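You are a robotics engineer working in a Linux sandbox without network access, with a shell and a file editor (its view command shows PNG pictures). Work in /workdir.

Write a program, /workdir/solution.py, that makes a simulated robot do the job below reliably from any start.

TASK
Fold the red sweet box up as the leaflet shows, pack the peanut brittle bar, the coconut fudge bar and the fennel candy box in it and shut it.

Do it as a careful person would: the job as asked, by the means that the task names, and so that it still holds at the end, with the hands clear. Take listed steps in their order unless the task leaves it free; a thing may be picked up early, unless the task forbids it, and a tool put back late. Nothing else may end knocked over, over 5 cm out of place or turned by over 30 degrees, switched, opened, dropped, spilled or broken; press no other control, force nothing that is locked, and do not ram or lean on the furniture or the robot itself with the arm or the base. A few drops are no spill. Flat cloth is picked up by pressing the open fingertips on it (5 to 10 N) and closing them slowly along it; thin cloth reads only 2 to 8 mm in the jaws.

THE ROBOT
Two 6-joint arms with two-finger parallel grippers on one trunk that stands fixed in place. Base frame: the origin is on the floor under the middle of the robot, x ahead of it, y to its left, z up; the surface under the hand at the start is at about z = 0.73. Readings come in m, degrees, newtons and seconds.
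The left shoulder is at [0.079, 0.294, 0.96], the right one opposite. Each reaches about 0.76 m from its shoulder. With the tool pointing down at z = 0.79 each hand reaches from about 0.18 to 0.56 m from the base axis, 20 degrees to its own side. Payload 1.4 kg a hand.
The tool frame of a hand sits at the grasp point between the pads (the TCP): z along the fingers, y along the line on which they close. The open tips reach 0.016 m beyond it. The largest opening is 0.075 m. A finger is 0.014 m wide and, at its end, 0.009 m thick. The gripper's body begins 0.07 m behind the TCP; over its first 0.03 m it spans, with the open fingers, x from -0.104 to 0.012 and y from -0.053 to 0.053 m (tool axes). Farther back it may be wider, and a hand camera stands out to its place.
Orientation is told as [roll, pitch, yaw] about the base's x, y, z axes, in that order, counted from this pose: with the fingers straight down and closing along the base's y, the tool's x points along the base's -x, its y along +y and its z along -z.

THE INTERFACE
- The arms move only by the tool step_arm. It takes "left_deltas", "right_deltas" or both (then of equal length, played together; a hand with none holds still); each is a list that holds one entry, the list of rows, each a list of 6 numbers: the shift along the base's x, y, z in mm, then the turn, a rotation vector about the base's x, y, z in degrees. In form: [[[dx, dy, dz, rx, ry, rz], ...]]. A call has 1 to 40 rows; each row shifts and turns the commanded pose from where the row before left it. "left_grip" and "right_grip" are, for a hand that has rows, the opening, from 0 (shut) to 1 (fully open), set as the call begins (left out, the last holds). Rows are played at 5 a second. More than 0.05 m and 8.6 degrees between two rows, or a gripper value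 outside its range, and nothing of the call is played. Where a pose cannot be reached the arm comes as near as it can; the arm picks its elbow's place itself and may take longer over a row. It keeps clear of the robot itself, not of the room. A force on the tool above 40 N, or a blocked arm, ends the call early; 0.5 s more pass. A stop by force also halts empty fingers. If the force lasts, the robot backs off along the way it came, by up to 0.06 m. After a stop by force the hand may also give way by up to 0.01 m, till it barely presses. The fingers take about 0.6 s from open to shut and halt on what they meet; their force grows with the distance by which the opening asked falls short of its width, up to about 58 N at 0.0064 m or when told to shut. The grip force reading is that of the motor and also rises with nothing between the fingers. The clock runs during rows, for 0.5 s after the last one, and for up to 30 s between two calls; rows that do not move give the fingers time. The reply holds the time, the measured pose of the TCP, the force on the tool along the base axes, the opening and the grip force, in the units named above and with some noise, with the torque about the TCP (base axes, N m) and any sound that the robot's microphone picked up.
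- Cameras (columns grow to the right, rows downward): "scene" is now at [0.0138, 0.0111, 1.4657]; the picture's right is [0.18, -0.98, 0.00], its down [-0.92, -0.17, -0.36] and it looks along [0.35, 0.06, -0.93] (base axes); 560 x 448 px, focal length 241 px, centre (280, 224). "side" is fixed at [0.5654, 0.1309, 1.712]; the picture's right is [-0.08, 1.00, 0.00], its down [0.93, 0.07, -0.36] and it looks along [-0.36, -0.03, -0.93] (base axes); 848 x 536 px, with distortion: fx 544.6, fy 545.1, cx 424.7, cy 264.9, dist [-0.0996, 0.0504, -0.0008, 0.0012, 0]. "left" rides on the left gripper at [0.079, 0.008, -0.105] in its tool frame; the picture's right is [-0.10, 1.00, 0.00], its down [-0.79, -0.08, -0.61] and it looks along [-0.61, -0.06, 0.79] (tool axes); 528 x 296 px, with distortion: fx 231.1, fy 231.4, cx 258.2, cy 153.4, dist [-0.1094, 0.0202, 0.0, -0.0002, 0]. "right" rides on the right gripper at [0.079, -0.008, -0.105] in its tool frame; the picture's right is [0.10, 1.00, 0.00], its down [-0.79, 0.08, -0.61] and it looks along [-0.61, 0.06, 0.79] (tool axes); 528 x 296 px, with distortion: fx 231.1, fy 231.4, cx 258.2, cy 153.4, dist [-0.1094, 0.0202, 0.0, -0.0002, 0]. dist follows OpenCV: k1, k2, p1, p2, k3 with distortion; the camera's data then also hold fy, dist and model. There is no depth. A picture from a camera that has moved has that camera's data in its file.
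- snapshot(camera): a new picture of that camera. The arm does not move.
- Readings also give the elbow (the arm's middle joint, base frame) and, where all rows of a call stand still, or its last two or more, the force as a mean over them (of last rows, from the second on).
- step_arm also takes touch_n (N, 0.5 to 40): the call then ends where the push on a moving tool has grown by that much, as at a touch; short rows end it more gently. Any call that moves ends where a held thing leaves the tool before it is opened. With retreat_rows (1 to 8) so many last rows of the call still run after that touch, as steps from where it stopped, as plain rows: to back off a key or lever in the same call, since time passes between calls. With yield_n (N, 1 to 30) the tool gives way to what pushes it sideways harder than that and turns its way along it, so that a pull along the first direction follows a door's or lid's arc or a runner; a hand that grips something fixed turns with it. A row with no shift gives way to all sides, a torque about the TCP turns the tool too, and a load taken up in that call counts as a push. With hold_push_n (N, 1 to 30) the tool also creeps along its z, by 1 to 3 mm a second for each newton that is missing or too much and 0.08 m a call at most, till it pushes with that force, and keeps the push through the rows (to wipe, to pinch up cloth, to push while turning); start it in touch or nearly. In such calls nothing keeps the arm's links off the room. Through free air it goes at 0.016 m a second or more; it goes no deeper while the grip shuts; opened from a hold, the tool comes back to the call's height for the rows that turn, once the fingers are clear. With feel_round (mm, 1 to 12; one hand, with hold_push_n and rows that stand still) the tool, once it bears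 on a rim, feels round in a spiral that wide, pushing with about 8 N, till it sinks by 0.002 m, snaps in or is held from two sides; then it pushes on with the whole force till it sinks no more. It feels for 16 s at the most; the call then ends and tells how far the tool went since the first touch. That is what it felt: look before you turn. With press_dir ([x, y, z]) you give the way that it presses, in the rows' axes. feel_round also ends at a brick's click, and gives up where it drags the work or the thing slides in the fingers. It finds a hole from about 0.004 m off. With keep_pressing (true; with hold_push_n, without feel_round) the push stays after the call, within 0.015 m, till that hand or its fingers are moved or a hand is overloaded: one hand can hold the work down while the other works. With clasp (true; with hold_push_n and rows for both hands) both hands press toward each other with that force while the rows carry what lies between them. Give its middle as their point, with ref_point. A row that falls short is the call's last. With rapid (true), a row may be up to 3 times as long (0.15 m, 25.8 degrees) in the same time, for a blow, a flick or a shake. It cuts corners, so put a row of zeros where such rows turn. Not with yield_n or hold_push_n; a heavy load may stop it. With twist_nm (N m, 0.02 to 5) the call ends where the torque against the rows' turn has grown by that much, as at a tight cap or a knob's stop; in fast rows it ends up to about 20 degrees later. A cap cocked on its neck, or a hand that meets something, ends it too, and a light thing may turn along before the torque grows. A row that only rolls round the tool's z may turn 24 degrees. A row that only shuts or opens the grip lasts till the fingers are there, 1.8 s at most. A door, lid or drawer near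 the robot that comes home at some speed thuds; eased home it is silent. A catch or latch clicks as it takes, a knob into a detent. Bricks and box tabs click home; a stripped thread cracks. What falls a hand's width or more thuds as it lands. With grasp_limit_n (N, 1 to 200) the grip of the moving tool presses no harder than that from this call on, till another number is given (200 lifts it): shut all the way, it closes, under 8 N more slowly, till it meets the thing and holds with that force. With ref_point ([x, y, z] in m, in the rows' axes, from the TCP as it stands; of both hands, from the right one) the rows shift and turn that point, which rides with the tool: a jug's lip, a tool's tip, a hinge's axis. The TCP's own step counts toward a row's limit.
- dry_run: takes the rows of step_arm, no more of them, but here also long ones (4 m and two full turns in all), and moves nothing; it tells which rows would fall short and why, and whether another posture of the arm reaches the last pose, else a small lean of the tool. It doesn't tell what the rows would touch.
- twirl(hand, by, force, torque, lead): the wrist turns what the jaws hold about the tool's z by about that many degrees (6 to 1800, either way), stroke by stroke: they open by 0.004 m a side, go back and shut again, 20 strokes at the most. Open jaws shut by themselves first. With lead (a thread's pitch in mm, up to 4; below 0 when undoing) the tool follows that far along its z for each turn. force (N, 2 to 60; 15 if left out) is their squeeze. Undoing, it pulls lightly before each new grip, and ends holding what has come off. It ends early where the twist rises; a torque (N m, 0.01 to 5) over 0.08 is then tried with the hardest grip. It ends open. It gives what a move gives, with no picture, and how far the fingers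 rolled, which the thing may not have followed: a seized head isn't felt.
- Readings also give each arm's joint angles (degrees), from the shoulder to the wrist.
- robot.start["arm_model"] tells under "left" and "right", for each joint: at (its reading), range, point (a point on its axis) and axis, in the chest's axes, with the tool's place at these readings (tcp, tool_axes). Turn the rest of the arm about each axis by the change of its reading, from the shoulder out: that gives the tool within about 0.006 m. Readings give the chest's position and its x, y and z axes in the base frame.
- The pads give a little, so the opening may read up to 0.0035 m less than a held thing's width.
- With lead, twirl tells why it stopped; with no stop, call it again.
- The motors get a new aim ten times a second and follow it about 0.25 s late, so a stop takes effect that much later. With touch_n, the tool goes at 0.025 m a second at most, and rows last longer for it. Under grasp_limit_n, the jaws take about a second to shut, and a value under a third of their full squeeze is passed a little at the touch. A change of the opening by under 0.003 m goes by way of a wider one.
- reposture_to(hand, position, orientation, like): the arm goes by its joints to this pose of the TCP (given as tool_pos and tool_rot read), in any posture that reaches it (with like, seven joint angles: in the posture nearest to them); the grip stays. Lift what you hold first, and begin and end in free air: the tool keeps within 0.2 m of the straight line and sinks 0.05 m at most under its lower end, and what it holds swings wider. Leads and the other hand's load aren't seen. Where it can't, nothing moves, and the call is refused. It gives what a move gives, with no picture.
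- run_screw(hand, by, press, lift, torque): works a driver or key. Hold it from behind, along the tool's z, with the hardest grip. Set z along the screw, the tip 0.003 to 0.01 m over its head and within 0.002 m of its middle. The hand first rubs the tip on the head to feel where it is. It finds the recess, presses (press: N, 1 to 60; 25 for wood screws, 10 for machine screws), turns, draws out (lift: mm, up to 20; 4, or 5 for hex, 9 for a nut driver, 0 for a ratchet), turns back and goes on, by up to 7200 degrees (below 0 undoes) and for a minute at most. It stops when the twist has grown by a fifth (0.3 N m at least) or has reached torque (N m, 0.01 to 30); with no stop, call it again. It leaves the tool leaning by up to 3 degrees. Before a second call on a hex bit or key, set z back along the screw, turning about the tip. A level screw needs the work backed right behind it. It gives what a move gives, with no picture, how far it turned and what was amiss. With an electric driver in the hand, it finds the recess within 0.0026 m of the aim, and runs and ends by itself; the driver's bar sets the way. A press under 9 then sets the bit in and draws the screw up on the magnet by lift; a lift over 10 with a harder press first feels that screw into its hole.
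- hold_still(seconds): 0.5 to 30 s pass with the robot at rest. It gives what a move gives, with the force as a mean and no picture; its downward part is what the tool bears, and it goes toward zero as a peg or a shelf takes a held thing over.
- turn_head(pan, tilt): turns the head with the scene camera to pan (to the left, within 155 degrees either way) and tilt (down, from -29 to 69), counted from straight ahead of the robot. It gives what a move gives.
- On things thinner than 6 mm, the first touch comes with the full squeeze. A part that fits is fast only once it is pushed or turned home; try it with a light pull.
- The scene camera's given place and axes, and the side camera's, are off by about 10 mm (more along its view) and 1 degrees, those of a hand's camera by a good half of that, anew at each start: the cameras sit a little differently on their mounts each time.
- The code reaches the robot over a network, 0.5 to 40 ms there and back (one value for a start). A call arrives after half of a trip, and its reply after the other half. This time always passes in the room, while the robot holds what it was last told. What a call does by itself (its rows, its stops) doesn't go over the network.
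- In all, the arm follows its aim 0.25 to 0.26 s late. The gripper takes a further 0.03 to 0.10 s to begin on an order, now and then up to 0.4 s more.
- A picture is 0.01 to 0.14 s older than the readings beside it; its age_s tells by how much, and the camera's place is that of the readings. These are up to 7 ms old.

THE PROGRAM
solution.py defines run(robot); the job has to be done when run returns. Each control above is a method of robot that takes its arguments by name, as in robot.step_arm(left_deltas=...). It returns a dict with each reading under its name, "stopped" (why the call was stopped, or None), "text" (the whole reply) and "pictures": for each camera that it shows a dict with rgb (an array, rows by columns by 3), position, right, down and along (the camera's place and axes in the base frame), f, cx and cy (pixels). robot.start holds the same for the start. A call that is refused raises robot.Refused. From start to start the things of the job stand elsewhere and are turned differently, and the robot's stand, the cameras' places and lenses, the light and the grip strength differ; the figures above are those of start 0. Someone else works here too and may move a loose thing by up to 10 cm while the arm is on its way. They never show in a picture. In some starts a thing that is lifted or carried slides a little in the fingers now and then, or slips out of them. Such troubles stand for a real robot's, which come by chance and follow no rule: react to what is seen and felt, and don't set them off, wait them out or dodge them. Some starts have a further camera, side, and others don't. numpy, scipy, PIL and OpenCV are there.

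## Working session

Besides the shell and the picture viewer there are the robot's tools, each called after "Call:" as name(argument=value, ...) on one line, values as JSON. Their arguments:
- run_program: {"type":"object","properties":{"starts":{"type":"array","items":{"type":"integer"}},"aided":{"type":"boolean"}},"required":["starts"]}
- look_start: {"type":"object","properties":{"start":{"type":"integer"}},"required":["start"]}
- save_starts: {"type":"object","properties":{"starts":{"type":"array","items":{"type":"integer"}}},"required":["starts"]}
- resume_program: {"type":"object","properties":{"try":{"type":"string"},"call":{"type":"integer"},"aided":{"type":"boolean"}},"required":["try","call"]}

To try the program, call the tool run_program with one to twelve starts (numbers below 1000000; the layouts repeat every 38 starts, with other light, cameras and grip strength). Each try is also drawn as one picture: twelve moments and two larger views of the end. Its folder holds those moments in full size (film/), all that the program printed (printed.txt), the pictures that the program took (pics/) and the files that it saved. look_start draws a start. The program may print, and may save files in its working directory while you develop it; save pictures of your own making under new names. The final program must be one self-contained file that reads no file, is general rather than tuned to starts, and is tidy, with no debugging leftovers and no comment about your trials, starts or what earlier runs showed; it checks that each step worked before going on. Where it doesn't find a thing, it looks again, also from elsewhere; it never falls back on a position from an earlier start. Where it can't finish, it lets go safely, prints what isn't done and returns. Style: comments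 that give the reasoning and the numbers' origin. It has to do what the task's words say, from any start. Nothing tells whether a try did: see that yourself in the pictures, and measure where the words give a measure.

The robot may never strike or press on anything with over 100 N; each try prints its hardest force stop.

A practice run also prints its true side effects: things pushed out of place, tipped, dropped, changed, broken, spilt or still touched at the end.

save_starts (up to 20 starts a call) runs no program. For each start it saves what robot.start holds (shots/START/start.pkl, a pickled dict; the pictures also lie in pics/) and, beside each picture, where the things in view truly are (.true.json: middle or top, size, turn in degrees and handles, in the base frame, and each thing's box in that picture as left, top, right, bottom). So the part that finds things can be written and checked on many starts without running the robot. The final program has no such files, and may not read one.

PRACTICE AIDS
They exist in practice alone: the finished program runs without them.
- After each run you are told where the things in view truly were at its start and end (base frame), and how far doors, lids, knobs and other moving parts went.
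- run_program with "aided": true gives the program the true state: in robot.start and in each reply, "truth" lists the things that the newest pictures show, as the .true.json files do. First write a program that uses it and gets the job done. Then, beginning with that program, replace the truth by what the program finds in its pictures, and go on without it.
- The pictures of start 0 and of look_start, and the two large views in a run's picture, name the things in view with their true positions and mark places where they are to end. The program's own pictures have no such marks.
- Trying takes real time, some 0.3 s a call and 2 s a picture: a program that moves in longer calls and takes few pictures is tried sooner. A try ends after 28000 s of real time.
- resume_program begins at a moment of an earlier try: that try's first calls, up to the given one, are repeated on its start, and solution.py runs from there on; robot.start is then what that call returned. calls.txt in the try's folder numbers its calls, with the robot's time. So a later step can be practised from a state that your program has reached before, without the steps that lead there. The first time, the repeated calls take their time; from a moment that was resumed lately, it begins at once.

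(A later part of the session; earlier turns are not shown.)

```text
start 20: the program ran to its end; ended at 1899 s after 986 calls; force stops 3, the hardest at 40 N; side effects: none; picture: runs/102_start20/film.png
truly, at the start (base frame, m): red sweet box middle [0.444, -0.146, 0.731], turned -87.0 degrees; peanut brittle bar middle [0.378, 0.353, 0.738], turned 159.0 degrees; red sweet box inside top [0.448, -0.146, 0.733], turned -87.0 degrees; coconut fudge bar middle [0.24, 0.274, 0.738], turned 48.0 degrees; fennel candy box middle [0.28, 0.082, 0.739], turned 91.0 degrees; red sweet box left front ear middle [0.348, -0.035, 0.731], turned to -0.0 degrees (shut 90.0, open 0.0); red sweet box left inner wall middle [0.434, 0.051, 0.731], turned to 0.0 degrees (shut 90.0, open 0.0); red sweet box front wall middle [0.353, -0.151, 0.731], turned to 0.0 degrees (shut 90.0, open 0.0); red sweet box left wall top middle [0.436, 0.016, 0.731], turned to 0.0 degrees (shut 90.0, open 0.0); red sweet box left outer wall middle [0.438, -0.02, 0.731], turned to -0.0 degrees (shut 90.0, open 0.0); leaflet middle [0.639, 0.305, 0.863], turned -90.0 degrees; red sweet box right front ear middle [0.36, -0.267, 0.731], turned to -0.0 degrees (shut 90.0, open 0.0); red sweet box left back ear middle [0.528, -0.025, 0.731], turned to 0.0 degrees (shut 90.0, open 0.0); red sweet box right outer wall middle [0.451, -0.272, 0.731], turned to -0.0 degrees (shut 90.0, open 0.0); red sweet box back wall middle [0.536, -0.141, 0.731], turned to -0.0 degrees (shut 90.0, open 0.0); red sweet box right wall top middle [0.453, -0.308, 0.731], turned to 0.0 degrees (shut 90.0, open 0.0)
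truly, at the end (base frame, m): red sweet box middle [0.358, -0.001, 0.731], turned -97.0 degrees; peanut brittle bar middle [0.351, -0.003, 0.741], turned 83.0 degrees; red sweet box inside top [0.362, -0.002, 0.733], turned -97.0 degrees; coconut fudge bar middle [0.351, -0.002, 0.757], turned -97.0 degrees; fennel candy box middle [0.349, 0.001, 0.775], turned 83.0 degrees; red sweet box right wall top middle [0.347, -0.091, 0.797], turned to 82.5 degrees (shut 90.0, open 0.0); red sweet box right lid wing middle [0.35, -0.078, 0.77], turned to 100.7 degrees (shut 90.0, open 0.0); red sweet box lid middle [0.359, -0.001, 0.794], turned to 91.5 degrees (shut 90.0, open 0.0); red sweet box right inner wall middle [0.348, -0.087, 0.765], turned to 96.8 degrees (shut 90.0, open 0.0); red sweet box right outer wall middle [0.347, -0.094, 0.764], turned to 89.6 degrees (shut 90.0, open 0.0); red sweet box right front ear middle [0.314, -0.087, 0.763], turned to 89.5 degrees (shut 90.0, open 0.0); red sweet box right back ear middle [0.379, -0.095, 0.762], turned to 89.5 degrees (shut 90.0, open 0.0); red sweet box tuck flap middle [0.302, 0.006, 0.763], turned to 88.1 degrees (shut 90.0, open 0.0); red sweet box front wall middle [0.299, 0.006, 0.764], turned to 89.2 degrees (shut 90.0, open 0.0); red sweet box back wall middle [0.416, -0.008, 0.764], turned to 90.8 degrees (shut 90.0, open 0.0); red sweet box left wall top middle [0.369, 0.088, 0.797], turned to 81.8 degrees (shut 90.0, open 0.0)
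truly, parts that move: red sweet box left front ear turns from 90 (shut) to 0 (open) degrees: -0 at the start, -33.2 to 151 on the way, 89.5 at the end; red sweet box left inner wall turns from 90 (shut) to 0 (open) degrees: 0 at the start, -0.2 to 111.1 on the way, 97.5 at the end; red sweet box front wall turns from 90 (shut) to 0 (open) degrees: 0 at the start, 0 to 149.7 on the way, 89.2 at the end; red sweet box left wall top turns from 90 (shut) to 0 (open) degrees: 0 at the start, -1.6 to 98.5 on the way, 81.8 at the end; red sweet box left outer wall turns from 90 (shut) to 0 (open) degrees: -0 at the start, -0.1 to 90.4 on the way, 89.6 at the end; red sweet box right front ear turns from 90 (shut) to 0 (open) degrees: -0 at the start, -33.2 to 151.3 on the way, 89.5 at the end; red sweet box left back ear turns from 90 (shut) to 0 (open) degrees: 0 at the start, -27.8 to 160.4 on the way, 89.5 at the end; red sweet box right outer wall turns from 90 (shut) to 0 (open) degrees: -0 at the start, -0.1 to 90.4 on the way, 89.6 at the end
survey():1 front():5 back():4 ear(1,back):1 ear(1,front):1 ear(-1,back):1 ear(-1,front):1 side(-1):4 side(1):6 pack(peanutbri:1 pack(coconutfu:2 pack(fennelcan:1 wing(1):1 wing(-1):1 flap():1 shut_lid():1 troubles 4
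calls 986 clock 1898 real 4136 cpu 353

start 25: the program ran to its end; ended at 1917 s after 1004 calls; force stops 1, the hardest at 42 N; side effects: none; picture: runs/102_start25/film.png
truly, at the start (base frame, m): red sweet box middle [0.342, -0.135, 0.731], turned -98.0 degrees; peanut brittle bar middle [0.292, 0.246, 0.738], turned 41.0 degrees; red sweet box inside top [0.346, -0.136, 0.733], turned -98.0 degrees; coconut fudge bar middle [0.424, 0.168, 0.738], turned -54.0 degrees; fennel candy box middle [0.529, 0.174, 0.739], turned 152.0 degrees; red sweet box left inner wall middle [0.371, 0.06, 0.731], turned to 0.0 degrees (shut 90.0, open 0.0); red sweet box left wall top middle [0.366, 0.025, 0.731], turned to 0.0 degrees (shut 90.0, open 0.0); red sweet box front wall middle [0.252, -0.122, 0.731], turned to 0.0 degrees (shut 90.0, open 0.0); red sweet box left front ear middle [0.27, -0.007, 0.731], turned to -0.0 degrees (shut 90.0, open 0.0); red sweet box left outer wall middle [0.361, -0.01, 0.731], turned to -0.0 degrees (shut 90.0, open 0.0); red sweet box left back ear middle [0.449, -0.033, 0.731], turned to 0.0 degrees (shut 90.0, open 0.0); red sweet box right front ear middle [0.236, -0.237, 0.731], turned to -0.0 degrees (shut 90.0, open 0.0); red sweet box back wall middle [0.433, -0.148, 0.731], turned to -0.0 degrees (shut 90.0, open 0.0); red sweet box right outer wall middle [0.324, -0.26, 0.731], turned to -0.0 degrees (shut 90.0, open 0.0); red sweet box right wall top middle [0.319, -0.295, 0.731], turned to 0.0 degrees (shut 90.0, open 0.0); leaflet middle [0.689, 0.255, 0.863], turned -90.0 degrees
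truly, at the end (base frame, m): red sweet box middle [0.432, -0.043, 0.731], turned -95.0 degrees; peanut brittle bar middle [0.427, -0.044, 0.741], turned -95.0 degrees; red sweet box inside top [0.436, -0.043, 0.733], turned -95.0 degrees; coconut fudge bar middle [0.425, -0.04, 0.757], turned -96.0 degrees; fennel candy box middle [0.432, -0.042, 0.775], turned 85.0 degrees; red sweet box tuck flap middle [0.455, -0.045, 0.923], turned to 53.1 degrees (shut 90.0, open 0.0); red sweet box right lid wing middle [0.46, -0.123, 0.85], turned to 100.5 degrees (shut 90.0, open 0.0); red sweet box lid middle [0.49, -0.047, 0.853], turned to 15.2 degrees (shut 90.0, open 0.0); red sweet box right wall top middle [0.425, -0.133, 0.797], turned to 81.3 degrees (shut 90.0, open 0.0); red sweet box right back ear middle [0.461, -0.135, 0.765], turned to 89.6 degrees (shut 90.0, open 0.0); red sweet box left lid wing middle [0.472, 0.032, 0.85], turned to 100.7 degrees (shut 90.0, open 0.0); red sweet box right inner wall middle [0.425, -0.129, 0.766], turned to 98.0 degrees (shut 90.0, open 0.0); red sweet box right outer wall middle [0.425, -0.136, 0.764], turned to 89.6 degrees (shut 90.0, open 0.0); red sweet box right front ear middle [0.393, -0.13, 0.763], turned to 89.5 degrees (shut 90.0, open 0.0); red sweet box back wall middle [0.495, -0.048, 0.764], turned to 83.5 degrees (shut 90.0, open 0.0); red sweet box front wall middle [0.374, -0.038, 0.764], turned to 90.3 degrees (shut 90.0, open 0.0)
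truly, parts that move: red sweet box left inner wall turns from 90 (shut) to 0 (open) degrees: 0 at the start, -4.8 to 111.1 on the way, 97.1 at the end; red sweet box left wall top turns from 90 (shut) to 0 (open) degrees: 0 at the start, -1.3 to 102.4 on the way, 82.2 at the end; red sweet box front wall turns from 90 (shut) to 0 (open) degrees: 0 at the start, 0 to 154 on the way, 90.3 at the end; red sweet box left front ear turns from 90 (shut) to 0 (open) degrees: -0 at the start, -50 to 150.8 on the way, 89.5 at the end; red sweet box left outer wall turns from 90 (shut) to 0 (open) degrees: -0 at the start, -0.1 to 90.4 on the way, 89.6 at the end; red sweet box left back ear turns from 90 (shut) to 0 (open) degrees: 0 at the start, -29.5 to 160.4 on the way, 89.8 at the end; red sweet box right front ear turns from 90 (shut) to 0 (open) degrees: -0 at the start, -50 to 149.9 on the way, 89.5 at the end; red sweet box back wall turns from 90 (shut) to 0 (open) degrees: -0 at the start, -0.1 to 148.5 on the way, 83.5 at the end
survey():1 front():5 back():4 ear(1,back):1 ear(1,front):1 ear(-1,back):1 ear(-1,front):2 side(-1):4 side(1):5 pack(peanutbri:1 pack(coconutfu:1 pack(fennelcan:1 wing(1):1 wing(-1):1 flap():1 troubles 2
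EXC 1004 Enough('tries shut_lid()') if n[0]>D.tries.get(name.split('(')[0],5): raise Enough('tries '+name)
calls 1004 clock 1917 real 4140 cpu 399

start 27: the program ran to its end; ended at 1670 s after 914 calls; force stops 2, the hardest at 40 N; side effects: none; picture: runs/102_start27/film.png
truly, at the start (base frame, m): red sweet box middle [0.411, -0.138, 0.731], turned -109.0 degrees; peanut brittle bar middle [0.473, 0.325, 0.738], turned -18.0 degrees; red sweet box inside top [0.415, -0.139, 0.733], turned -109.0 degrees; coconut fudge bar middle [0.377, 0.281, 0.738], turned -87.0 degrees; fennel candy box middle [0.525, 0.228, 0.739], turned -170.0 degrees; red sweet box front wall middle [0.325, -0.109, 0.731], turned to 0.0 degrees (shut 90.0, open 0.0); red sweet box left front ear middle [0.363, 0.001, 0.731], turned to -0.0 degrees (shut 90.0, open 0.0); red sweet box right front ear middle [0.289, -0.22, 0.731], turned to -0.0 degrees (shut 90.0, open 0.0); red sweet box left outer wall middle [0.452, -0.019, 0.731], turned to -0.0 degrees (shut 90.0, open 0.0); red sweet box right outer wall middle [0.371, -0.258, 0.731], turned to -0.0 degrees (shut 90.0, open 0.0); red sweet box left wall top middle [0.463, 0.015, 0.731], turned to 0.0 degrees (shut 90.0, open 0.0); red sweet box back wall middle [0.498, -0.167, 0.731], turned to -0.0 degrees (shut 90.0, open 0.0); red sweet box right wall top middle [0.36, -0.292, 0.731], turned to 0.0 degrees (shut 90.0, open 0.0); red sweet box left inner wall middle [0.474, 0.049, 0.731], turned to 0.0 degrees (shut 90.0, open 0.0); red sweet box left back ear middle [0.534, -0.057, 0.731], turned to 0.0 degrees (shut 90.0, open 0.0); red sweet box right inner wall middle [0.349, -0.325, 0.731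], turned to 0.0 degrees (shut 90.0, open 0.0)
truly, at the end (base frame, m): red sweet box middle [0.384, 0.025, 0.731], turned -83.0 degrees; red sweet box inside top [0.388, 0.025, 0.733], turned -83.0 degrees; coconut fudge bar middle [0.376, 0.021, 0.757], turned -84.0 degrees; fennel candy box middle [0.376, 0.023, 0.775], turned -84.0 degrees; red sweet box left wall top middle [0.373, 0.114, 0.797], turned to 80.1 degrees (shut 90.0, open 0.0); red sweet box left lid wing middle [0.376, 0.102, 0.77], turned to 100.8 degrees (shut 90.0, open 0.0); red sweet box left inner wall middle [0.373, 0.11, 0.766], turned to 99.2 degrees (shut 90.0, open 0.0); red sweet box left outer wall middle [0.373, 0.117, 0.764], turned to 89.7 degrees (shut 90.0, open 0.0); red sweet box lid middle [0.385, 0.025, 0.794], turned to 92.0 degrees (shut 90.0, open 0.0); red sweet box left back ear middle [0.405, 0.118, 0.763], turned to 89.5 degrees (shut 90.0, open 0.0); red sweet box left front ear middle [0.341, 0.11, 0.763], turned to 89.5 degrees (shut 90.0, open 0.0); red sweet box back wall middle [0.442, 0.032, 0.764], turned to 90.4 degrees (shut 90.0, open 0.0); red sweet box tuck flap middle [0.328, 0.018, 0.763], turned to 87.6 degrees (shut 90.0, open 0.0); red sweet box front wall middle [0.325, 0.018, 0.764], turned to 90.0 degrees (shut 90.0, open 0.0); red sweet box right wall top middle [0.395, -0.065, 0.797], turned to 81.4 degrees (shut 90.0, open 0.0); red sweet box right lid wing middle [0.395, -0.052, 0.77], turned to 100.5 degrees (shut 90.0, open 0.0)
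truly, parts that move: red sweet box front wall turns from 90 (shut) to 0 (open) degrees: 0 at the start, 0 to 153.9 on the way, 90 at the end; red sweet box left front ear turns from 90 (shut) to 0 (open) degrees: -0 at the start, -49.5 to 152.2 on the way, 89.5 at the end; red sweet box right front ear turns from 90 (shut) to 0 (open) degrees: -0 at the start, -49.5 to 150.8 on the way, 89.5 at the end; red sweet box left outer wall turns from 90 (shut) to 0 (open) degrees: -0 at the start, -0.1 to 90.4 on the way, 89.7 at the end; red sweet box right outer wall turns from 90 (shut) to 0 (open) degrees: -0 at the start, -0.2 to 90.4 on the way, 89.6 at the end; red sweet box left wall top turns from 90 (shut) to 0 (open) degrees: 0 at the start, -1.3 to 98 on the way, 80.1 at the end; red sweet box back wall turns from 90 (shut) to 0 (open) degrees: -0 at the start, -0.1 to 148.4 on the way, 90.4 at the end; red sweet box right wall top turns from 90 (shut) to 0 (open) degrees: 0 at the start, -2.2 to 98.6 on the way, 81.4 at the end
survey():1 front():4 back():3 ear(1,back):1 ear(1,front):2 ear(-1,back):1 ear(-1,front):1 side(-1):4 side(1):4 pack(peanutbri:1 pack(coconutfu:1 pack(fennelcan:2 wing(1):1 wing(-1):1 flap():1 shut_lid():1 troubles 4
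calls 914 clock 1670 real 3657 cpu 275

start 29: the program ran to its end; ended at 1721 s after 888 calls; force stops 0; side effects: none; picture: runs/102_start29/film.png
truly, at the start (base frame, m): red sweet box middle [0.422, -0.118, 0.731], turned -94.0 degrees; peanut brittle bar middle [0.376, 0.279, 0.738], turned -89.0 degrees; red sweet box inside top [0.426, -0.119, 0.733], turned -94.0 degrees; coconut fudge bar middle [0.517, 0.198, 0.738], turned -96.0 degrees; fennel candy box middle [0.589, 0.071, 0.739], turned 132.0 degrees; red sweet box front wall middle [0.331, -0.112, 0.731], turned to 0.0 degrees (shut 90.0, open 0.0); red sweet box right front ear middle [0.324, -0.229, 0.731], turned to -0.0 degrees (shut 90.0, open 0.0); red sweet box left front ear middle [0.339, 0.003, 0.731], turned to -0.0 degrees (shut 90.0, open 0.0); red sweet box right outer wall middle [0.414, -0.244, 0.731], turned to -0.0 degrees (shut 90.0, open 0.0); red sweet box left outer wall middle [0.43, 0.007, 0.731], turned to -0.0 degrees (shut 90.0, open 0.0); red sweet box right wall top middle [0.411, -0.28, 0.731], turned to 0.0 degrees (shut 90.0, open 0.0); red sweet box back wall middle [0.513, -0.124, 0.731], turned to -0.0 degrees (shut 90.0, open 0.0); red sweet box left wall top middle [0.432, 0.043, 0.731], turned to 0.0 degrees (shut 90.0, open 0.0); red sweet box right inner wall middle [0.409, -0.315, 0.731], turned to 0.0 degrees (shut 90.0, open 0.0); red sweet box left inner wall middle [0.434, 0.078, 0.731], turned to 0.0 degrees (shut 90.0, open 0.0); red sweet box right back ear middle [0.504, -0.24, 0.731], turned to 0.0 degrees (shut 90.0, open 0.0)
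truly, at the end (base frame, m): red sweet box middle [0.411, -0.036, 0.731], turned -107.0 degrees; peanut brittle bar middle [0.406, -0.035, 0.741], turned 72.0 degrees; red sweet box inside top [0.415, -0.037, 0.733], turned -107.0 degrees; coconut fudge bar middle [0.4, -0.037, 0.757], turned 71.0 degrees; fennel candy box middle [0.401, -0.033, 0.775], turned 72.0 degrees; red sweet box right wall top middle [0.385, -0.122, 0.797], turned to 82.2 degrees (shut 90.0, open 0.0); red sweet box right back ear middle [0.417, -0.131, 0.763], turned to 89.5 degrees (shut 90.0, open 0.0); red sweet box right lid wing middle [0.392, -0.111, 0.77], turned to 100.7 degrees (shut 90.0, open 0.0); red sweet box right inner wall middle [0.386, -0.118, 0.765], turned to 97.1 degrees (shut 90.0, open 0.0); red sweet box right outer wall middle [0.384, -0.125, 0.764], turned to 89.6 degrees (shut 90.0, open 0.0); red sweet box lid middle [0.414, -0.036, 0.794], turned to 93.4 degrees (shut 90.0, open 0.0); red sweet box right front ear middle [0.354, -0.112, 0.763], turned to 89.5 degrees (shut 90.0, open 0.0); red sweet box back wall middle [0.468, -0.053, 0.764], turned to 88.9 degrees (shut 90.0, open 0.0); red sweet box tuck flap middle [0.358, -0.02, 0.763], turned to 86.0 degrees (shut 90.0, open 0.0); red sweet box front wall middle [0.354, -0.018, 0.764], turned to 89.8 degrees (shut 90.0, open 0.0); red sweet box left lid wing middle [0.437, 0.038, 0.77], turned to 100.7 degrees (shut 90.0, open 0.0)
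truly, parts that move: red sweet box front wall turns from 90 (shut) to 0 (open) degrees: 0 at the start, 0 to 153.9 on the way, 89.8 at the end; red sweet box right front ear turns from 90 (shut) to 0 (open) degrees: -0 at the start, -49.9 to 150.7 on the way, 89.5 at the end; red sweet box left front ear turns from 90 (shut) to 0 (open) degrees: -0 at the start, -49.9 to 149.6 on the way, 89.5 at the end; red sweet box right outer wall turns from 90 (shut) to 0 (open) degrees: -0 at the start, -0.1 to 90.4 on the way, 89.6 at the end; red sweet box left outer wall turns from 90 (shut) to 0 (open) degrees: -0 at the start, -0.1 to 90.4 on the way, 89.6 at the end; red sweet box right wall top turns from 90 (shut) to 0 (open) degrees: 0 at the start, -2.1 to 94.6 on the way, 82.2 at the end; red sweet box back wall turns from 90 (shut) to 0 (open) degrees: -0 at the start, -0.1 to 148.3 on the way, 88.9 at the end; red sweet box left wall top turns from 90 (shut) to 0 (open) degrees: 0 at the start, -1.9 to 98.7 on the way, 81.1 at the end
survey():1 front():6 back():3 ear(1,back):1 ear(1,front):1 ear(-1,back):1 ear(-1,front):1 side(-1):6 side(1):3 pack(peanutbri:1 pack(coconutfu:1 pack(fennelcan:1 wing(1):1 wing(-1):1 flap():1 shut_lid():2 troubles 0
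calls 888 clock 1721 real 3781 cpu 285

start 32: the program ran to its end; ended at 1653 s after 847 calls; force stops 0; side effects: none; picture: runs/102_start32/film.png
truly, at the start (base frame, m): red sweet box middle [0.33, -0.122, 0.731], turned -118.0 degrees; peanut brittle bar middle [0.329, 0.147, 0.738], turned 38.0 degrees; red sweet box inside top [0.333, -0.124, 0.733], turned -118.0 degrees; coconut fudge bar middle [0.455, 0.272, 0.738], turned -111.0 degrees; fennel candy box middle [0.442, 0.161, 0.739], turned 31.0 degrees; red sweet box back wall middle [0.41, -0.166, 0.731], turned to -0.0 degrees (shut 90.0, open 0.0); red sweet box right back ear middle [0.353, -0.268, 0.731], turned to 0.0 degrees (shut 90.0, open 0.0); red sweet box left back ear middle [0.464, -0.063, 0.731], turned to 0.0 degrees (shut 90.0, open 0.0); red sweet box right outer wall middle [0.27, -0.233, 0.731], turned to -0.0 degrees (shut 90.0, open 0.0); red sweet box lid middle [0.489, -0.209, 0.731], turned to -0.0 degrees (shut 90.0, open 0.0); red sweet box left outer wall middle [0.39, -0.012, 0.731], turned to -0.0 degrees (shut 90.0, open 0.0); red sweet box front wall middle [0.249, -0.079, 0.731], turned to 0.0 degrees (shut 90.0, open 0.0); red sweet box right wall top middle [0.252, -0.265, 0.731], turned to 0.0 degrees (shut 90.0, open 0.0); red sweet box right lid wing middle [0.439, -0.302, 0.731], turned to 0.0 degrees (shut 90.0, open 0.0); red sweet box left lid wing middle [0.54, -0.116, 0.731], turned to 0.0 degrees (shut 90.0, open 0.0); red sweet box left wall top middle [0.407, 0.02, 0.731], turned to 0.0 degrees (shut 90.0, open 0.0)
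truly, at the end (base frame, m): red sweet box middle [0.372, -0.04, 0.731], turned -88.0 degrees; peanut brittle bar middle [0.367, -0.041, 0.741], turned -88.0 degrees; red sweet box inside top [0.376, -0.04, 0.733], turned -88.0 degrees; coconut fudge bar middle [0.363, -0.039, 0.757], turned 91.0 degrees; fennel candy box middle [0.363, -0.042, 0.775], turned -89.0 degrees; red sweet box left wall top middle [0.368, 0.05, 0.797], turned to 83.1 degrees (shut 90.0, open 0.0); red sweet box left front ear middle [0.335, 0.049, 0.763], turned to 89.5 degrees (shut 90.0, open 0.0); red sweet box lid middle [0.372, -0.04, 0.794], turned to 91.3 degrees (shut 90.0, open 0.0); red sweet box front wall middle [0.312, -0.042, 0.764], turned to 89.3 degrees (shut 90.0, open 0.0); red sweet box left lid wing middle [0.37, 0.037, 0.77], turned to 100.7 degrees (shut 90.0, open 0.0); red sweet box tuck flap middle [0.315, -0.042, 0.763], turned to 88.4 degrees (shut 90.0, open 0.0); red sweet box left inner wall middle [0.369, 0.046, 0.765], turned to 96.2 degrees (shut 90.0, open 0.0); red sweet box left outer wall middle [0.368, 0.053, 0.764], turned to 89.6 degrees (shut 90.0, open 0.0); red sweet box left back ear middle [0.4, 0.051, 0.762], turned to 89.5 degrees (shut 90.0, open 0.0); red sweet box back wall middle [0.43, -0.038, 0.764], turned to 91.1 degrees (shut 90.0, open 0.0); red sweet box right wall top middle [0.375, -0.13, 0.797], turned to 81.1 degrees (shut 90.0, open 0.0)
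truly, parts that move: red sweet box back wall turns from 90 (shut) to 0 (open) degrees: -0 at the start, -0.2 to 147.5 on the way, 91.1 at the end; red sweet box right back ear turns from 90 (shut) to 0 (open) degrees: 0 at the start, -23.2 to 155.4 on the way, 89.5 at the end; red sweet box left back ear turns from 90 (shut) to 0 (open) degrees: 0 at the start, -27.5 to 160.9 on the way, 89.5 at the end; red sweet box right outer wall turns from 90 (shut) to 0 (open) degrees: -0 at the start, -1.5 to 90.4 on the way, 89.6 at the end; red sweet box lid turns from 90 (shut) to 0 (open) degrees: -0 at the start, -5.9 to 91.3 on the way, 91.3 at the end; red sweet box left outer wall turns from 90 (shut) to 0 (open) degrees: -0 at the start, -0.1 to 90.4 on the way, 89.6 at the end; red sweet box front wall turns from 90 (shut) to 0 (open) degrees: 0 at the start, -0.1 to 150.9 on the way, 89.3 at the end; red sweet box right wall top turns from 90 (shut) to 0 (open) degrees: 0 at the start, -1.6 to 98.7 on the way, 81.1 at the end
survey():1 front():3 back():5 ear(1,back):1 ear(1,front):1 ear(-1,back):1 ear(-1,front):1 side(-1):4 side(1):3 pack(peanutbri:1 pack(coconutfu:1 pack(fennelcan:1 wing(1):1 wing(-1):1 flap():1 shut_lid():1 troubles 0
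calls 847 clock 1653 real 3704 cpu 307

start 36: the program ran to its end; ended at 1528 s after 814 calls; force stops 0; side effects: none; picture: runs/102_start36/film.png
truly, at the start (base frame, m): red sweet box middle [0.453, -0.186, 0.731], turned -111.0 degrees; peanut brittle bar middle [0.4, 0.227, 0.738], turned 3.0 degrees; red sweet box inside top [0.457, -0.188, 0.733], turned -111.0 degrees; coconut fudge bar middle [0.508, 0.149, 0.738], turned -158.0 degrees; fennel candy box middle [0.574, 0.288, 0.739], turned 82.0 degrees; red sweet box front wall middle [0.367, -0.154, 0.731], turned to 0.0 degrees (shut 90.0, open 0.0); red sweet box left front ear middle [0.409, -0.046, 0.731], turned to -0.0 degrees (shut 90.0, open 0.0); red sweet box right front ear middle [0.328, -0.264, 0.731], turned to -0.0 degrees (shut 90.0, open 0.0); red sweet box left outer wall middle [0.497, -0.068, 0.731], turned to -0.0 degrees (shut 90.0, open 0.0); red sweet box left wall top middle [0.51, -0.035, 0.731], turned to 0.0 degrees (shut 90.0, open 0.0); red sweet box right outer wall middle [0.409, -0.304, 0.731], turned to -0.0 degrees (shut 90.0, open 0.0); red sweet box left inner wall middle [0.522, -0.002, 0.731], turned to 0.0 degrees (shut 90.0, open 0.0); red sweet box right wall top middle [0.396, -0.338, 0.731], turned to 0.0 degrees (shut 90.0, open 0.0); red sweet box back wall middle [0.539, -0.218, 0.731], turned to -0.0 degrees (shut 90.0, open 0.0); red sweet box left back ear middle [0.578, -0.109, 0.731], turned to 0.0 degrees (shut 90.0, open 0.0); red sweet box right inner wall middle [0.384, -0.371, 0.731], turned to 0.0 degrees (shut 90.0, open 0.0)
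truly, at the end (base frame, m): red sweet box middle [0.395, -0.022, 0.731], turned -90.0 degrees; peanut brittle bar middle [0.393, -0.026, 0.741], turned -89.0 degrees; red sweet box inside top [0.399, -0.022, 0.733], turned -90.0 degrees; fennel candy box middle [0.384, -0.019, 0.775], turned -91.0 degrees; red sweet box front wall middle [0.335, -0.022, 0.764], turned to 89.1 degrees (shut 90.0, open 0.0); red sweet box tuck flap middle [0.338, -0.022, 0.763], turned to 88.4 degrees (shut 90.0, open 0.0); red sweet box left wall top middle [0.395, 0.068, 0.797], turned to 83.5 degrees (shut 90.0, open 0.0); red sweet box left front ear middle [0.362, 0.068, 0.763], turned to 89.5 degrees (shut 90.0, open 0.0); red sweet box lid middle [0.395, -0.022, 0.794], turned to 91.2 degrees (shut 90.0, open 0.0); red sweet box left lid wing middle [0.396, 0.056, 0.77], turned to 100.4 degrees (shut 90.0, open 0.0); red sweet box left inner wall middle [0.395, 0.064, 0.765], turned to 95.8 degrees (shut 90.0, open 0.0); red sweet box left outer wall middle [0.395, 0.072, 0.764], turned to 89.6 degrees (shut 90.0, open 0.0); red sweet box left back ear middle [0.427, 0.068, 0.762], turned to 89.5 degrees (shut 90.0, open 0.0); red sweet box right wall top middle [0.394, -0.112, 0.797], turned to 81.8 degrees (shut 90.0, open 0.0); red sweet box right front ear middle [0.361, -0.112, 0.763], turned to 89.5 degrees (shut 90.0, open 0.0); red sweet box right lid wing middle [0.395, -0.099, 0.77], turned to 100.6 degrees (shut 90.0, open 0.0)
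truly, parts that move: red sweet box front wall turns from 90 (shut) to 0 (open) degrees: 0 at the start, 0 to 152.2 on the way, 89.1 at the end; red sweet box left front ear turns from 90 (shut) to 0 (open) degrees: -0 at the start, -43.5 to 149.9 on the way, 89.5 at the end; red sweet box right front ear turns from 90 (shut) to 0 (open) degrees: -0 at the start, -43.5 to 151.5 on the way, 89.5 at the end; red sweet box left outer wall turns from 90 (shut) to 0 (open) degrees: -0 at the start, -0.1 to 90.4 on the way, 89.6 at the end; red sweet box left wall top turns from 90 (shut) to 0 (open) degrees: 0 at the start, -1.2 to 97.1 on the way, 83.5 at the end; red sweet box right outer wall turns from 90 (shut) to 0 (open) degrees: -0 at the start, -0.4 to 90.4 on the way, 89.6 at the end; red sweet box left inner wall turns from 90 (shut) to 0 (open) degrees: 0 at the start, -0.2 to 110.4 on the way, 95.8 at the end; red sweet box right wall top turns from 90 (shut) to 0 (open) degrees: 0 at the start, -1.1 to 98.4 on the way, 81.8 at the end
survey():1 front():3 back():3 ear(1,back):1 ear(1,front):1 ear(-1,back):1 ear(-1,front):1 side(-1):4 side(1):3 pack(peanutbri:1 pack(coconutfu:1 pack(fennelcan:1 wing(1):1 wing(-1):1 flap():1 shut_lid():1 troubles 0
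calls 814 clock 1528 real 3391 cpu 249

start 37: the program ran to its end; ended at 1875 s after 991 calls; force stops 0; side effects: none; picture: runs/102_start37/film.png
truly, at the start (base frame, m): red sweet box middle [0.399, -0.08, 0.731], turned -84.0 degrees; peanut brittle bar middle [0.466, 0.299, 0.738], turned -151.0 degrees; red sweet box inside top [0.403, -0.08, 0.733], turned -84.0 degrees; coconut fudge bar middle [0.385, 0.192, 0.738], turned 8.0 degrees; fennel candy box middle [0.536, 0.144, 0.739], turned 111.0 degrees; red sweet box front wall middle [0.308, -0.089, 0.731], turned to -0.0 degrees (shut 90.0, open 0.0); red sweet box left front ear middle [0.297, 0.026, 0.731], turned to -0.0 degrees (shut 90.0, open 0.0); red sweet box left outer wall middle [0.386, 0.045, 0.731], turned to -0.0 degrees (shut 90.0, open 0.0); red sweet box right front ear middle [0.32, -0.205, 0.731], turned to -0.0 degrees (shut 90.0, open 0.0); red sweet box left wall top middle [0.383, 0.081, 0.731], turned to 0.0 degrees (shut 90.0, open 0.0); red sweet box left inner wall middle [0.379, 0.116, 0.731], turned to 0.0 degrees (shut 90.0, open 0.0); red sweet box right outer wall middle [0.411, -0.206, 0.731], turned to -0.0 degrees (shut 90.0, open 0.0); red sweet box back wall middle [0.49, -0.071, 0.731], turned to -0.0 degrees (shut 90.0, open 0.0); red sweet box left back ear middle [0.477, 0.044, 0.731], turned to 0.0 degrees (shut 90.0, open 0.0); red sweet box right wall top middle [0.415, -0.241, 0.731], turned to 0.0 degrees (shut 90.0, open 0.0); red sweet box right back ear middle [0.5, -0.187, 0.731], turned to 0.0 degrees (shut 90.0, open 0.0)
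truly, at the end (base frame, m): red sweet box middle [0.408, 0.046, 0.731], turned -85.0 degrees; red sweet box inside top [0.412, 0.047, 0.733], turned -85.0 degrees; fennel candy box middle [0.4, 0.047, 0.775], turned 94.0 degrees; red sweet box lid middle [0.408, 0.046, 0.794], turned to 91.4 degrees (shut 90.0, open 0.0); red sweet box front wall middle [0.348, 0.041, 0.764], turned to 89.4 degrees (shut 90.0, open 0.0); red sweet box tuck flap middle [0.352, 0.041, 0.763], turned to 88.2 degrees (shut 90.0, open 0.0); red sweet box left wall top middle [0.4, 0.136, 0.797], turned to 80.6 degrees (shut 90.0, open 0.0); red sweet box left front ear middle [0.367, 0.133, 0.763], turned to 89.5 degrees (shut 90.0, open 0.0); red sweet box left lid wing middle [0.402, 0.124, 0.77], turned to 100.8 degrees (shut 90.0, open 0.0); red sweet box left inner wall middle [0.4, 0.132, 0.766], turned to 98.7 degrees (shut 90.0, open 0.0); red sweet box left outer wall middle [0.4, 0.139, 0.764], turned to 89.6 degrees (shut 90.0, open 0.0); red sweet box left back ear middle [0.432, 0.139, 0.762], turned to 89.5 degrees (shut 90.0, open 0.0); red sweet box right wall top middle [0.415, -0.044, 0.796], turned to 92.6 degrees (shut 90.0, open 0.0); red sweet box right lid wing middle [0.415, -0.031, 0.77], turned to 100.4 degrees (shut 90.0, open 0.0); red sweet box back wall middle [0.466, 0.051, 0.764], turned to 90.9 degrees (shut 90.0, open 0.0); red sweet box right front ear middle [0.383, -0.046, 0.763], turned to 89.5 degrees (shut 90.0, open 0.0)
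truly, parts that move: red sweet box front wall turns from 90 (shut) to 0 (open) degrees: -0 at the start, -0 to 151.5 on the way, 89.4 at the end; red sweet box left front ear turns from 90 (shut) to 0 (open) degrees: -0 at the start, -40.2 to 151.3 on the way, 89.5 at the end; red sweet box left outer wall turns from 90 (shut) to 0 (open) degrees: -0 at the start, -0.1 to 90.4 on the way, 89.6 at the end; red sweet box right front ear turns from 90 (shut) to 0 (open) degrees: -0 at the start, -40.2 to 151.1 on the way, 89.5 at the end; red sweet box left wall top turns from 90 (shut) to 0 (open) degrees: 0 at the start, -1.5 to 94.9 on the way, 80.6 at the end; red sweet box left inner wall turns from 90 (shut) to 0 (open) degrees: 0 at the start, 0 to 111.8 on the way, 98.7 at the end; red sweet box right outer wall turns from 90 (shut) to 0 (open) degrees: -0 at the start, -0.1 to 90.4 on the way, 89.6 at the end; red sweet box back wall turns from 90 (shut) to 0 (open) degrees: -0 at the start, -0.1 to 148.5 on the way, 90.9 at the end
survey():1 front():7 back():3 ear(1,back):1 ear(1,front):1 ear(-1,back):1 ear(-1,front):1 side(-1):7 side(1):6 pack(peanutbri:1 pack(coconutfu:1 pack(fennelcan:1 wing(1):1 wing(-1):1 flap():1 shut_lid():1 troubles 0
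calls 991 clock 1875 real 4182 cpu 306
```

```bash
cd /workdir
for s in 28 31 13 15 19 20 25 27; do echo "== $s"; grep -E "TROUBLE" runs/102_start$s/log.txt | sed -E "s/Trouble\(|OutOfReach\(//; s/'persist:[0-9]+', 'counted:[0-9]+', //" | cut -c1-190; done
```

```text
== 28
121 196s TROUBLE 'the peanut brittle bar has moved') ['counted:128', 'fold_front:2179', 'lay_out:1838', 'shove:1813', 'make_way:2006', 'set_aside:1992', 'transfer:1916']
== 31
296 550s TROUBLE 'stopped in row 9 (right hand): the arm was blocked; the commanded pose is now the measured one') ['counted:128', 'fold_back:2201', 'play:2107', 'move:612', 'go:586']
464 836s TROUBLE 'the right hand finds no clear way') ['counted:128', 'fold_ear:2228', 'approach:736', 'travel:708']
836 1558s TROUBLE 'stopped in row 11 (right hand): the arm was blocked (forearm on something outside); the commanded pose is now the measured one') ['counted:128', 'pack:2029', 'transfer:193
867 1619s TROUBLE 'the right arm did not arrive') ['counted:128', 'pack:2029', 'transfer:1932', 'lower:1905', 'check_arrival:607']
== 13
397 722s TROUBLE 'the left hand finds no clear way') ['counted:128', 'fold_ear:2228', 'approach:736', 'travel:708']
864 1607s TROUBLE 'stopped in row 2 (left hand): the force on the tool passed its limit at 40 N (the readings are from after the stop); the commanded pose is now the measured one') ['counted
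== 15
171 300s TROUBLE 'stopped in row 9 (right hand): the arm was blocked; the commanded pose is now the measured one') ['counted:128', 'fold_back:2201', 'play:2107', 'move:612', 'go:586']
207 364s TROUBLE 'stopped in row 9 (right hand): the arm was blocked (hand on something outside); the commanded pose is now the measured one') ['counted:128', 'fold_back:2201', 'play:2107', 
925 1781s TROUBLE 'stopped in row 2 (right hand): the force on the tool passed its limit at 40 N (the readings are from after the stop); the commanded pose is now the measured one') ['counte
== 19
492 882s TROUBLE 'the left hand finds no clear way') ['counted:128', 'fold_ear:2228', 'approach:736', 'travel:708']
== 20
113 195s TROUBLE 'stopped in row 1 (right hand): the force on the tool passed its limit at 40 N (the readings are from after the stop); the commanded pose is now the measured one') ['counted
195 347s TROUBLE 'stopped in row 1 (right hand): the force on the tool passed its limit at 40 N (the readings are from after the stop); the commanded pose is now the measured one') ['counted
762 1486s TROUBLE 'the left hand fell short') ['counted:128', 'pack:2029', 'transfer:1919', 'go:579']
970 1866s TROUBLE 'stopped in row 2 (right hand): the force on the tool passed its limit at 40 N (the readings are from after the stop); the commanded pose is now the measured one') ['counte
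== 25
418 743s TROUBLE 'the left hand finds no clear way') ['counted:128', 'fold_ear:2228', 'approach:736', 'travel:708']
653 1228s TROUBLE 'stopped in row 4 (right hand): the force on the tool passed its limit at 42 N (the readings are from after the stop); the commanded pose is now the measured one') ['counte
== 27
90 149s TROUBLE 'stopped in row 2 (right hand): the force on the tool passed its limit at 40 N (the readings are from after the stop); the commanded pose is now the measured one') ['counted:
108 174s TROUBLE 'stopped in row 2 (right hand): the force on the tool passed its limit at 40 N (the readings are from after the stop); the commanded pose is now the measured one') ['counted
370 627s TROUBLE 'the right hand finds no clear way') ['counted:128', 'fold_ear:2228', 'approach:736', 'travel:708']
749 1381s TROUBLE 'the fennel candy box slipped out') ['counted:128', 'pack:2029', 'transfer:1934']
```

```bash
cd /workdir; n=$(grep "STAGE fold_flap" runs/102_start25/log.txt | cut -d' ' -f1); awk -v n=$n '$1>=n' runs/102_start25/log.txt | grep -vE "travel|DRY|NOTE|park" | cut -c1-150 | head -48
```

```text
853 1550s LOOK 2v 336 0.74 0.001 cpu0.4  [326.6 -26.1  -0.4] err [ 0.1 -0.2 -0. ] {'lid': 4} 
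853 1550s STAGE fold_flap()
853 1550s TRY fold_flap() 1
853 1550s PLACE [326.4 -26.1  -0.4] left [12.]
854 1557s retreat:728 r [ 49 -61  43] err[ 1 -4 -2][-1 -1 -1] F[0. 0. 0.] w2.4  | box[-0.1 -0.8  0. ] t0
855 1559s retreat:729 r [ 46 -56  47] err[-2  1  2][0 0 0] F[0. 0. 0.] w26.3  | box[-0.1 -0.8  0. ] t0
856 1560s retreat:733 r [ 83 -53  99] err[0 3 3][0 0 0] F[0. 0. 0.] w26.3  | box[-0.1 -0.8  0. ] t0
861 1569s fold_flap:2461 l [  1  68 211] err[ 1  0 -2][0 0 0] F[0. 0. 0.] w39.7  | box[-0.1 -0.8  0. ] t0
862 1570s shut_jaws:1521 l [  0  68 211] err[ 0  0 -3][0 0 0] F[0. 0. 0.] w1.9  | box[-0.1 -0.8  0. ] t0
863 1571s fold_flap:2463 l [ -1  69 212] err[-1  1 -2][0 0 0] F[ 0.  0. -6.] w1.9  | box[-0.1 -0.8  0. ] t0
864 1575s bend:1516 l [  0  53 187] err[0 2 1][ 1  0 -1] F[ 0.  0. -6.] w1.9 lid=0 flap=87 base=7 | box[ 0.9 -1.2  1. ] t7
866 1581s bend:1516 l [ -1  49 203] err[-1  1 -2][0 0 0] F[0. 0. 0.] w1.9 lid=-3 flap=49 base=0 | box[0.9 0.2 0. ] t0
867 1582s release:2135 l [ -2  51 206] err[-2  3  2][0 0 0] F[0. 0. 0.] w33.9 lid=-1 | box[1.9 0.2 0. ] t0
868 1583s release:2136 l [ 28  18 240] err[-4  2  3][0 1 0] F[0. 0. 0.] w33.9  | box[1.9 0.2 0. ] t0
874 1590s LOOK 2v 379 0.72 0.008 cpu4.2  [326.6 -28.1  -0.4] err [-1.2  1.1  0. ] {'lid': 4} 
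874 1590s STAGE shut_lid()
874 1590s TRY shut_lid() 1
874 1590s PLACE [327.7 -26.9  -0.4] right [12.]
879 1610s tuck_lid:2501 r [ -4  74 216] err[1 1 0][0 0 0] F[0. 0. 0.] w54.4  | box[ 1.2 -1.1 -0. ] t0
880 1611s tuck_lid:2502 r [  2  17 175] err[ 2 -3 -2][-1  0  0] F[ 0.  0. -5.] w54.5 lid=9 flap=94 | box[ 1.2 -1.1 -0. ] t0
881 1612s tuck_lid:2503 r [  1   2 169] err[ 1 -3 -3][-1 -1  0] F[ 0.  0. -5.] w40.5 lid=14 flap=100 | box[ 1.2 -1.1 -0. ] t0
882 1614s tuck_lid:2505 r [  1  25 156] err[1 9 5][ 1  0 -1] F[-0.   2.5 -6. ] w40.9 lid=11 flap=115 | box[ 1.2 -1.1 -0. ] t0
883 1616s tuck_lid:2509 r [ -1  10 142] err[-1  6  2][ 1  0 -1] F[-0.   1.5 -6. ] w48.6 lid=21 | box[ 0.2 -0.1 -0. ] t0
884 1618s tuck_lid:2509 r [  0  17 138] err[ 0 23 15][ 5  1 -1] F[-0.   1.5 -6. ] w54.3 back=91 lid=9 | box[ 0.2 -0.1 -0. ] t0
885 1619s tuck_lid:2509 r [ -1  13 135] err[-1 25 25][ 5  2 -1] F[-0.   1.5 -6. ] w55.5 lid=16 base=2 | box[-0.8 -0.1 -1. ] t2
886 1621s tuck_lid:2509 r [  1   9 108] err[ 1 26 12][ 5  0 -2] F[-0.   1.5 -6. ] w57.3 lid=14 flap=80 base=0 | box[-3.8 -9.1 -2. ] t0
887 1622s tuck_lid:2509 r [ 3  6 93] err[ 3 23 12][ 5 -1 -2] F[-0.   1.5 -6. ] w62.1 lid=20 flap=90 | box[ -3.8 -10.1  -2. ] t0
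888 1624s tuck_lid:2514 r [-3 11 93] err[-3 28 19][ 7  0 -2] F[-0.   1.5 -6. ] w62.1 lid=22 flap=92 | box[-6.8 -4.1 -1. ] t0
889 1625s tuck_lid:2514 r [-5 17 86] err[-5 35 21][ 8  1 -2] F[-0.   1.5 -6. ] w74.9 lid=39 flap=87 base=10 | box[-7.8  1.  -0. ] t10
890 1626s tuck_lid:2514 r [-5 26 89] err[-5 43 28][11  0 -3] F[-0.   1.5 -6. ] w62.3 lid=36 flap=90 | box[-7.8  1.  -0. ] t10
891 1627s tuck_lid:2514 r [-5 30 88] err[-5 47 33][11  1 -3] F[-0.   1.5 -6. ] w62.1 lid=40 base=12 | box[-7.8  1.6 -0. ] t12
892 1628s tuck_lid:2514 r [-5 34 85] err[-5 52 35][13  1 -3] F[-0.   1.5 -6. ] w61.7 back=84 lid=46 | box[-7.8  0.8 -0. ] t11
893 1631s tuck_lid:2518 r [ -3  62 104] err[-3 40 25][ 9  0 -1] F[-0. -1. -8.] w61.7 lid=26 base=4 | box[-7.8 -0.2  1. ] t4
894 1632s insist:624 r [ -4  64 104] err[-4 42 25][ 9  0 -1] F[ -0.   -1.  -12.5] w61.7 lid=28 base=6 R17 | box[-7.8  0.6  1. ] t6
895 1632s tuck_lid:2520 r [ -4  63 100] err[-4 48 21][10  0 -2] F[ -0.   -1.  -12.5] w75.3 lid=36 flap=88 base=12 R16 | box[-7.8  0.6  1. ] t12
896 1634s press_home:2525 r [-4 71 98] err[-4 56 30][12  1 -3] F[ 0.  0. -7.] w75.3 lid=45 base=17 | box[-6.7 -0.7  2. ] t17
897 1635s press_home:2531 r [-15  40 107] err[-4  6 12][1 1 0] F[0. 0. 0.] w74.8 lid=19 base=0 | box[-7.8  5.9  3. ] t0
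898 1636s press_home:2532 r [-12  30 169] err[-1  1  4][0 0 0] F[0. 0. 0.] w74.8 flap=64 | box[-7.8  5.9  3. ] t0
904 1643s LOOK 2v 330 0.69 0.000 cpu8.1  [333.7 -19.1   2.6] err [-1.  -1.   0.3] {'lid': 4} 
904 1643s TRY shut_lid() 2
904 1643s PLACE [332.7 -18.2   2.9] left [12.]
909 1673s fold_flap:2461 l [ -2  12 181] err[-2  1 -4][ 0 -1  0] F[0. 0. 0.] w39.9  | box[ 1.   0.9 -0.3] t0
910 1674s shut_jaws:1521 l [ -2  12 186] err[-2  2  0][0 0 0] F[0. 0. 0.] w2.0  | box[ 0.   1.  -0.3] t0
911 1675s fold_flap:2463 l [ -1  12 186] err[-1  1  1][0 0 0] F[0. 0. 0.] w2.0  | box[-1.   0.1 -0.3] t0
912 1677s bend:1516 l [ -1  97 191] err[-1  7  7][2 0 0] F[-0.  2. -1.] w2.0 lid=9 flap=73 base=12 | box[-1.4 27.8  0.7] t12
914 1686s bend:1516 l [  0  61 199] err[0 1 1][0 0 0] F[0. 0. 0.] w2.0 flap=50 base=0 | box[-1.5 27.1 -0.3] t0
915 1687s release:2135 l [  0  61 199] err[0 1 1][0 0 0] F[0. 0. 0.] w34.1 lid=16 flap=52 | box[-1.5 27.1 -0.3] t0
916 1688s release:2136 l [ 28  27 229] err[-3  4  4][0 1 0] F[0. 0. 0.] w34.1  | box[-2.5 27.2  0.7] t0
```

```bash
cd /workdir; for s in 29 32; do echo == $s; n=$(grep "STAGE shut_lid" runs/102_start$s/log.txt | cut -d' ' -f1); awk -v n=$n '$1>=n' runs/102_start$s/log.txt | grep -vE "travel|DRY|park|STAGE|TRY" | sed -E 's/ \| box.*//; s/^[0-9]+ [0-9]+s //; s/F\[[^]]*\]//' | cut -c1-110 | head -$([ $s = 29 ] && echo 21 || echo 14); done; echo; awk '$1>=876 && $1<=898' runs/102_start25/log.txt | grep -E "travel|DRY|NOTE" | cut -c1-220; awk '$1>=917' runs/102_start25/log.txt | grep -E "LOOK|PLACE" | cut -c1-120 | head -6
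```

```text
== 29
LOOK 2v 386 0.74 0.000 cpu0.4  [400.9 -32.1 -16.8] err [-1.3  0.1  0.7] {'lid': 4} 
PLACE [401.3 -31.  -16.2] right [12.]
tuck_lid:2501 r [ -4  91 216] err[ 1  0 -1][0 0 0]  w54.1 
tuck_lid:2502 r [  2  33 177] err[ 2 -2 -3][-1 -1  0]  w54.1 lid=8 flap=96
tuck_lid:2503 r [  2  18 172] err[ 2 -2 -4][-1  0  0]  w40.1 lid=13 flap=102
tuck_lid:2505 r [  2  28 156] err[ 2 11  3][ 1  1 -1]  w40.0 back=87 flap=115
tuck_lid:2509 r [  2  12 143] err[2 8 3][ 1  0 -1]  w44.9 lid=23
tuck_lid:2509 r [  1   0 126] err[1 5 2][0 0 0]  w50.5 back=89 lid=34
tuck_lid:2509 r [  1  -7 113] err[1 5 4][0 0 0]  w53.9 lid=42
tuck_lid:2509 r [  3 -12  98] err[3 5 2][ 0  0 -1]  w57.2 lid=54
tuck_lid:2509 r [  3 -11  81] err[3 6 0][ 1 -1  0]  w62.2 lid=65
tuck_lid:2518 r [ 1 15 82] err[ 1 -4  3][ 0 -1  1]  w62.7 lid=73 flap=111
insist:624 r [ 1 14 82] err[ 1 -4  3][ 0 -1  1]  w62.6 
insist:624 r [ 1 14 82] err[ 1 -4  3][ 0 -1  1]  w62.6 
insist:624 r [ 1 14 82] err[ 1 -4  3][-1 -1  1]  w62.7 
tuck_lid:2520 r [ 6  8 66] err[  6  -4 -13][-1 -2  1]  w75.0 lid=92 flap=87
press_home:2525 r [ 4 15 66] err[ 4  0 -2][-1 -1  0]  w75.0 
press_home:2531 r [  1 -23  70] err[ 2  0 -2][0 0 0]  w75.0 
press_home:2532 r [ -2 -27 145] err[0 1 3][0 0 0]  w75.0 
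LOOK 2v 364 0.75 0.000 cpu12.4  [401.9 -35.1 -16.8] err [-2.   2.9 -0.5] {'lid': -12, 'flap': 10} WRONG
PLACE [405.3 -34.1 -17.4] right [12.]
== 32
LOOK 2v 416 0.78 0.002 cpu1.3  [344.3 -42.    1.4] err [ 1.4 -0.4 -0.6] {'lid': 5} 
PLACE [343.9 -43.4   0.8] left [12.]
tuck_lid:2501 l [  0  72 215] err[ 5  0 -2][0 0 0]  w53.5 
tuck_lid:2502 l [  5  13 170] err[ 5 -6 -7][-2 -1  0]  w53.7 lid=11 flap=101
tuck_lid:2503 l [  4  -2 164] err[ 4 -5 -7][-1 -1  0]  w39.6 lid=15 flap=106
tuck_lid:2505 l [  5  21 153] err[5 6 3][ 0  0 -1]  w40.5 flap=115
tuck_lid:2509 l [  3   9 141] err[3 4 1][ 0  0 -1]  w45.0 lid=24
tuck_lid:2509 l [  3   0 129] err[3 6 5][1 0 0]  w51.0 lid=31
tuck_lid:2509 l [  4 -10 109] err[4 2 0][0 0 0]  w54.3 lid=45
tuck_lid:2509 l [  0 -11  96] err[0 5 0][1 0 0]  w56.8 lid=58 flap=109
tuck_lid:2509 l [  3 -11  76] err[ 3  6 -5][1 0 0]  w61.6 lid=72
tuck_lid:2518 l [ 3 14 72] err[ 3 -5 -7][-1 -2  0]  w62.3 back=91 lid=85 flap=94
insist:624 l [ 3 13 72] err[ 3 -5 -7][-1 -1  1]  w62.0 
insist:624 l [ 4 15 72] err[ 4 -4 -7][-1 -1  0]  w62.0 

876 1605s travel:700 l [375 -38 283] err[-2  2  3][1 0 0] F[0. 0. 0.] w74.8  | box[ 1.2 -1.1 -0. ] t0
878 1608s travel:700 r [ -6  66 261] err[-1 -2  0][0 0 0] F[0. 0. 0.] w54.4  | box[ 1.2 -1.1 -0. ] t0
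922 1693s LOOK 2v 303 0.78 0.001 cpu0.4  [359.7 -14.3   3.6] err [-0.2  0.8 -0.1] {'lid': 4} 
922 1693s PLACE [360.4 -14.1   3.5] right [12.]
940 1737s LOOK 2v 281 0.65 0.001 cpu12.4  [383.7 -15.5   3.6] err [-0.3 -1.4 -0.3] {'flap': -15} WRONG
940 1737s PLACE [382.3 -15.2   3.2] right [12.]
956 1785s LOOK 2v 269 0.77 0.000 cpu0.4  [391.6 -28.6  -0.4] err [-1.1 -1.6  0.1] {} 
956 1785s PLACE [390.  -27.5  -0.3] right [12.]
```

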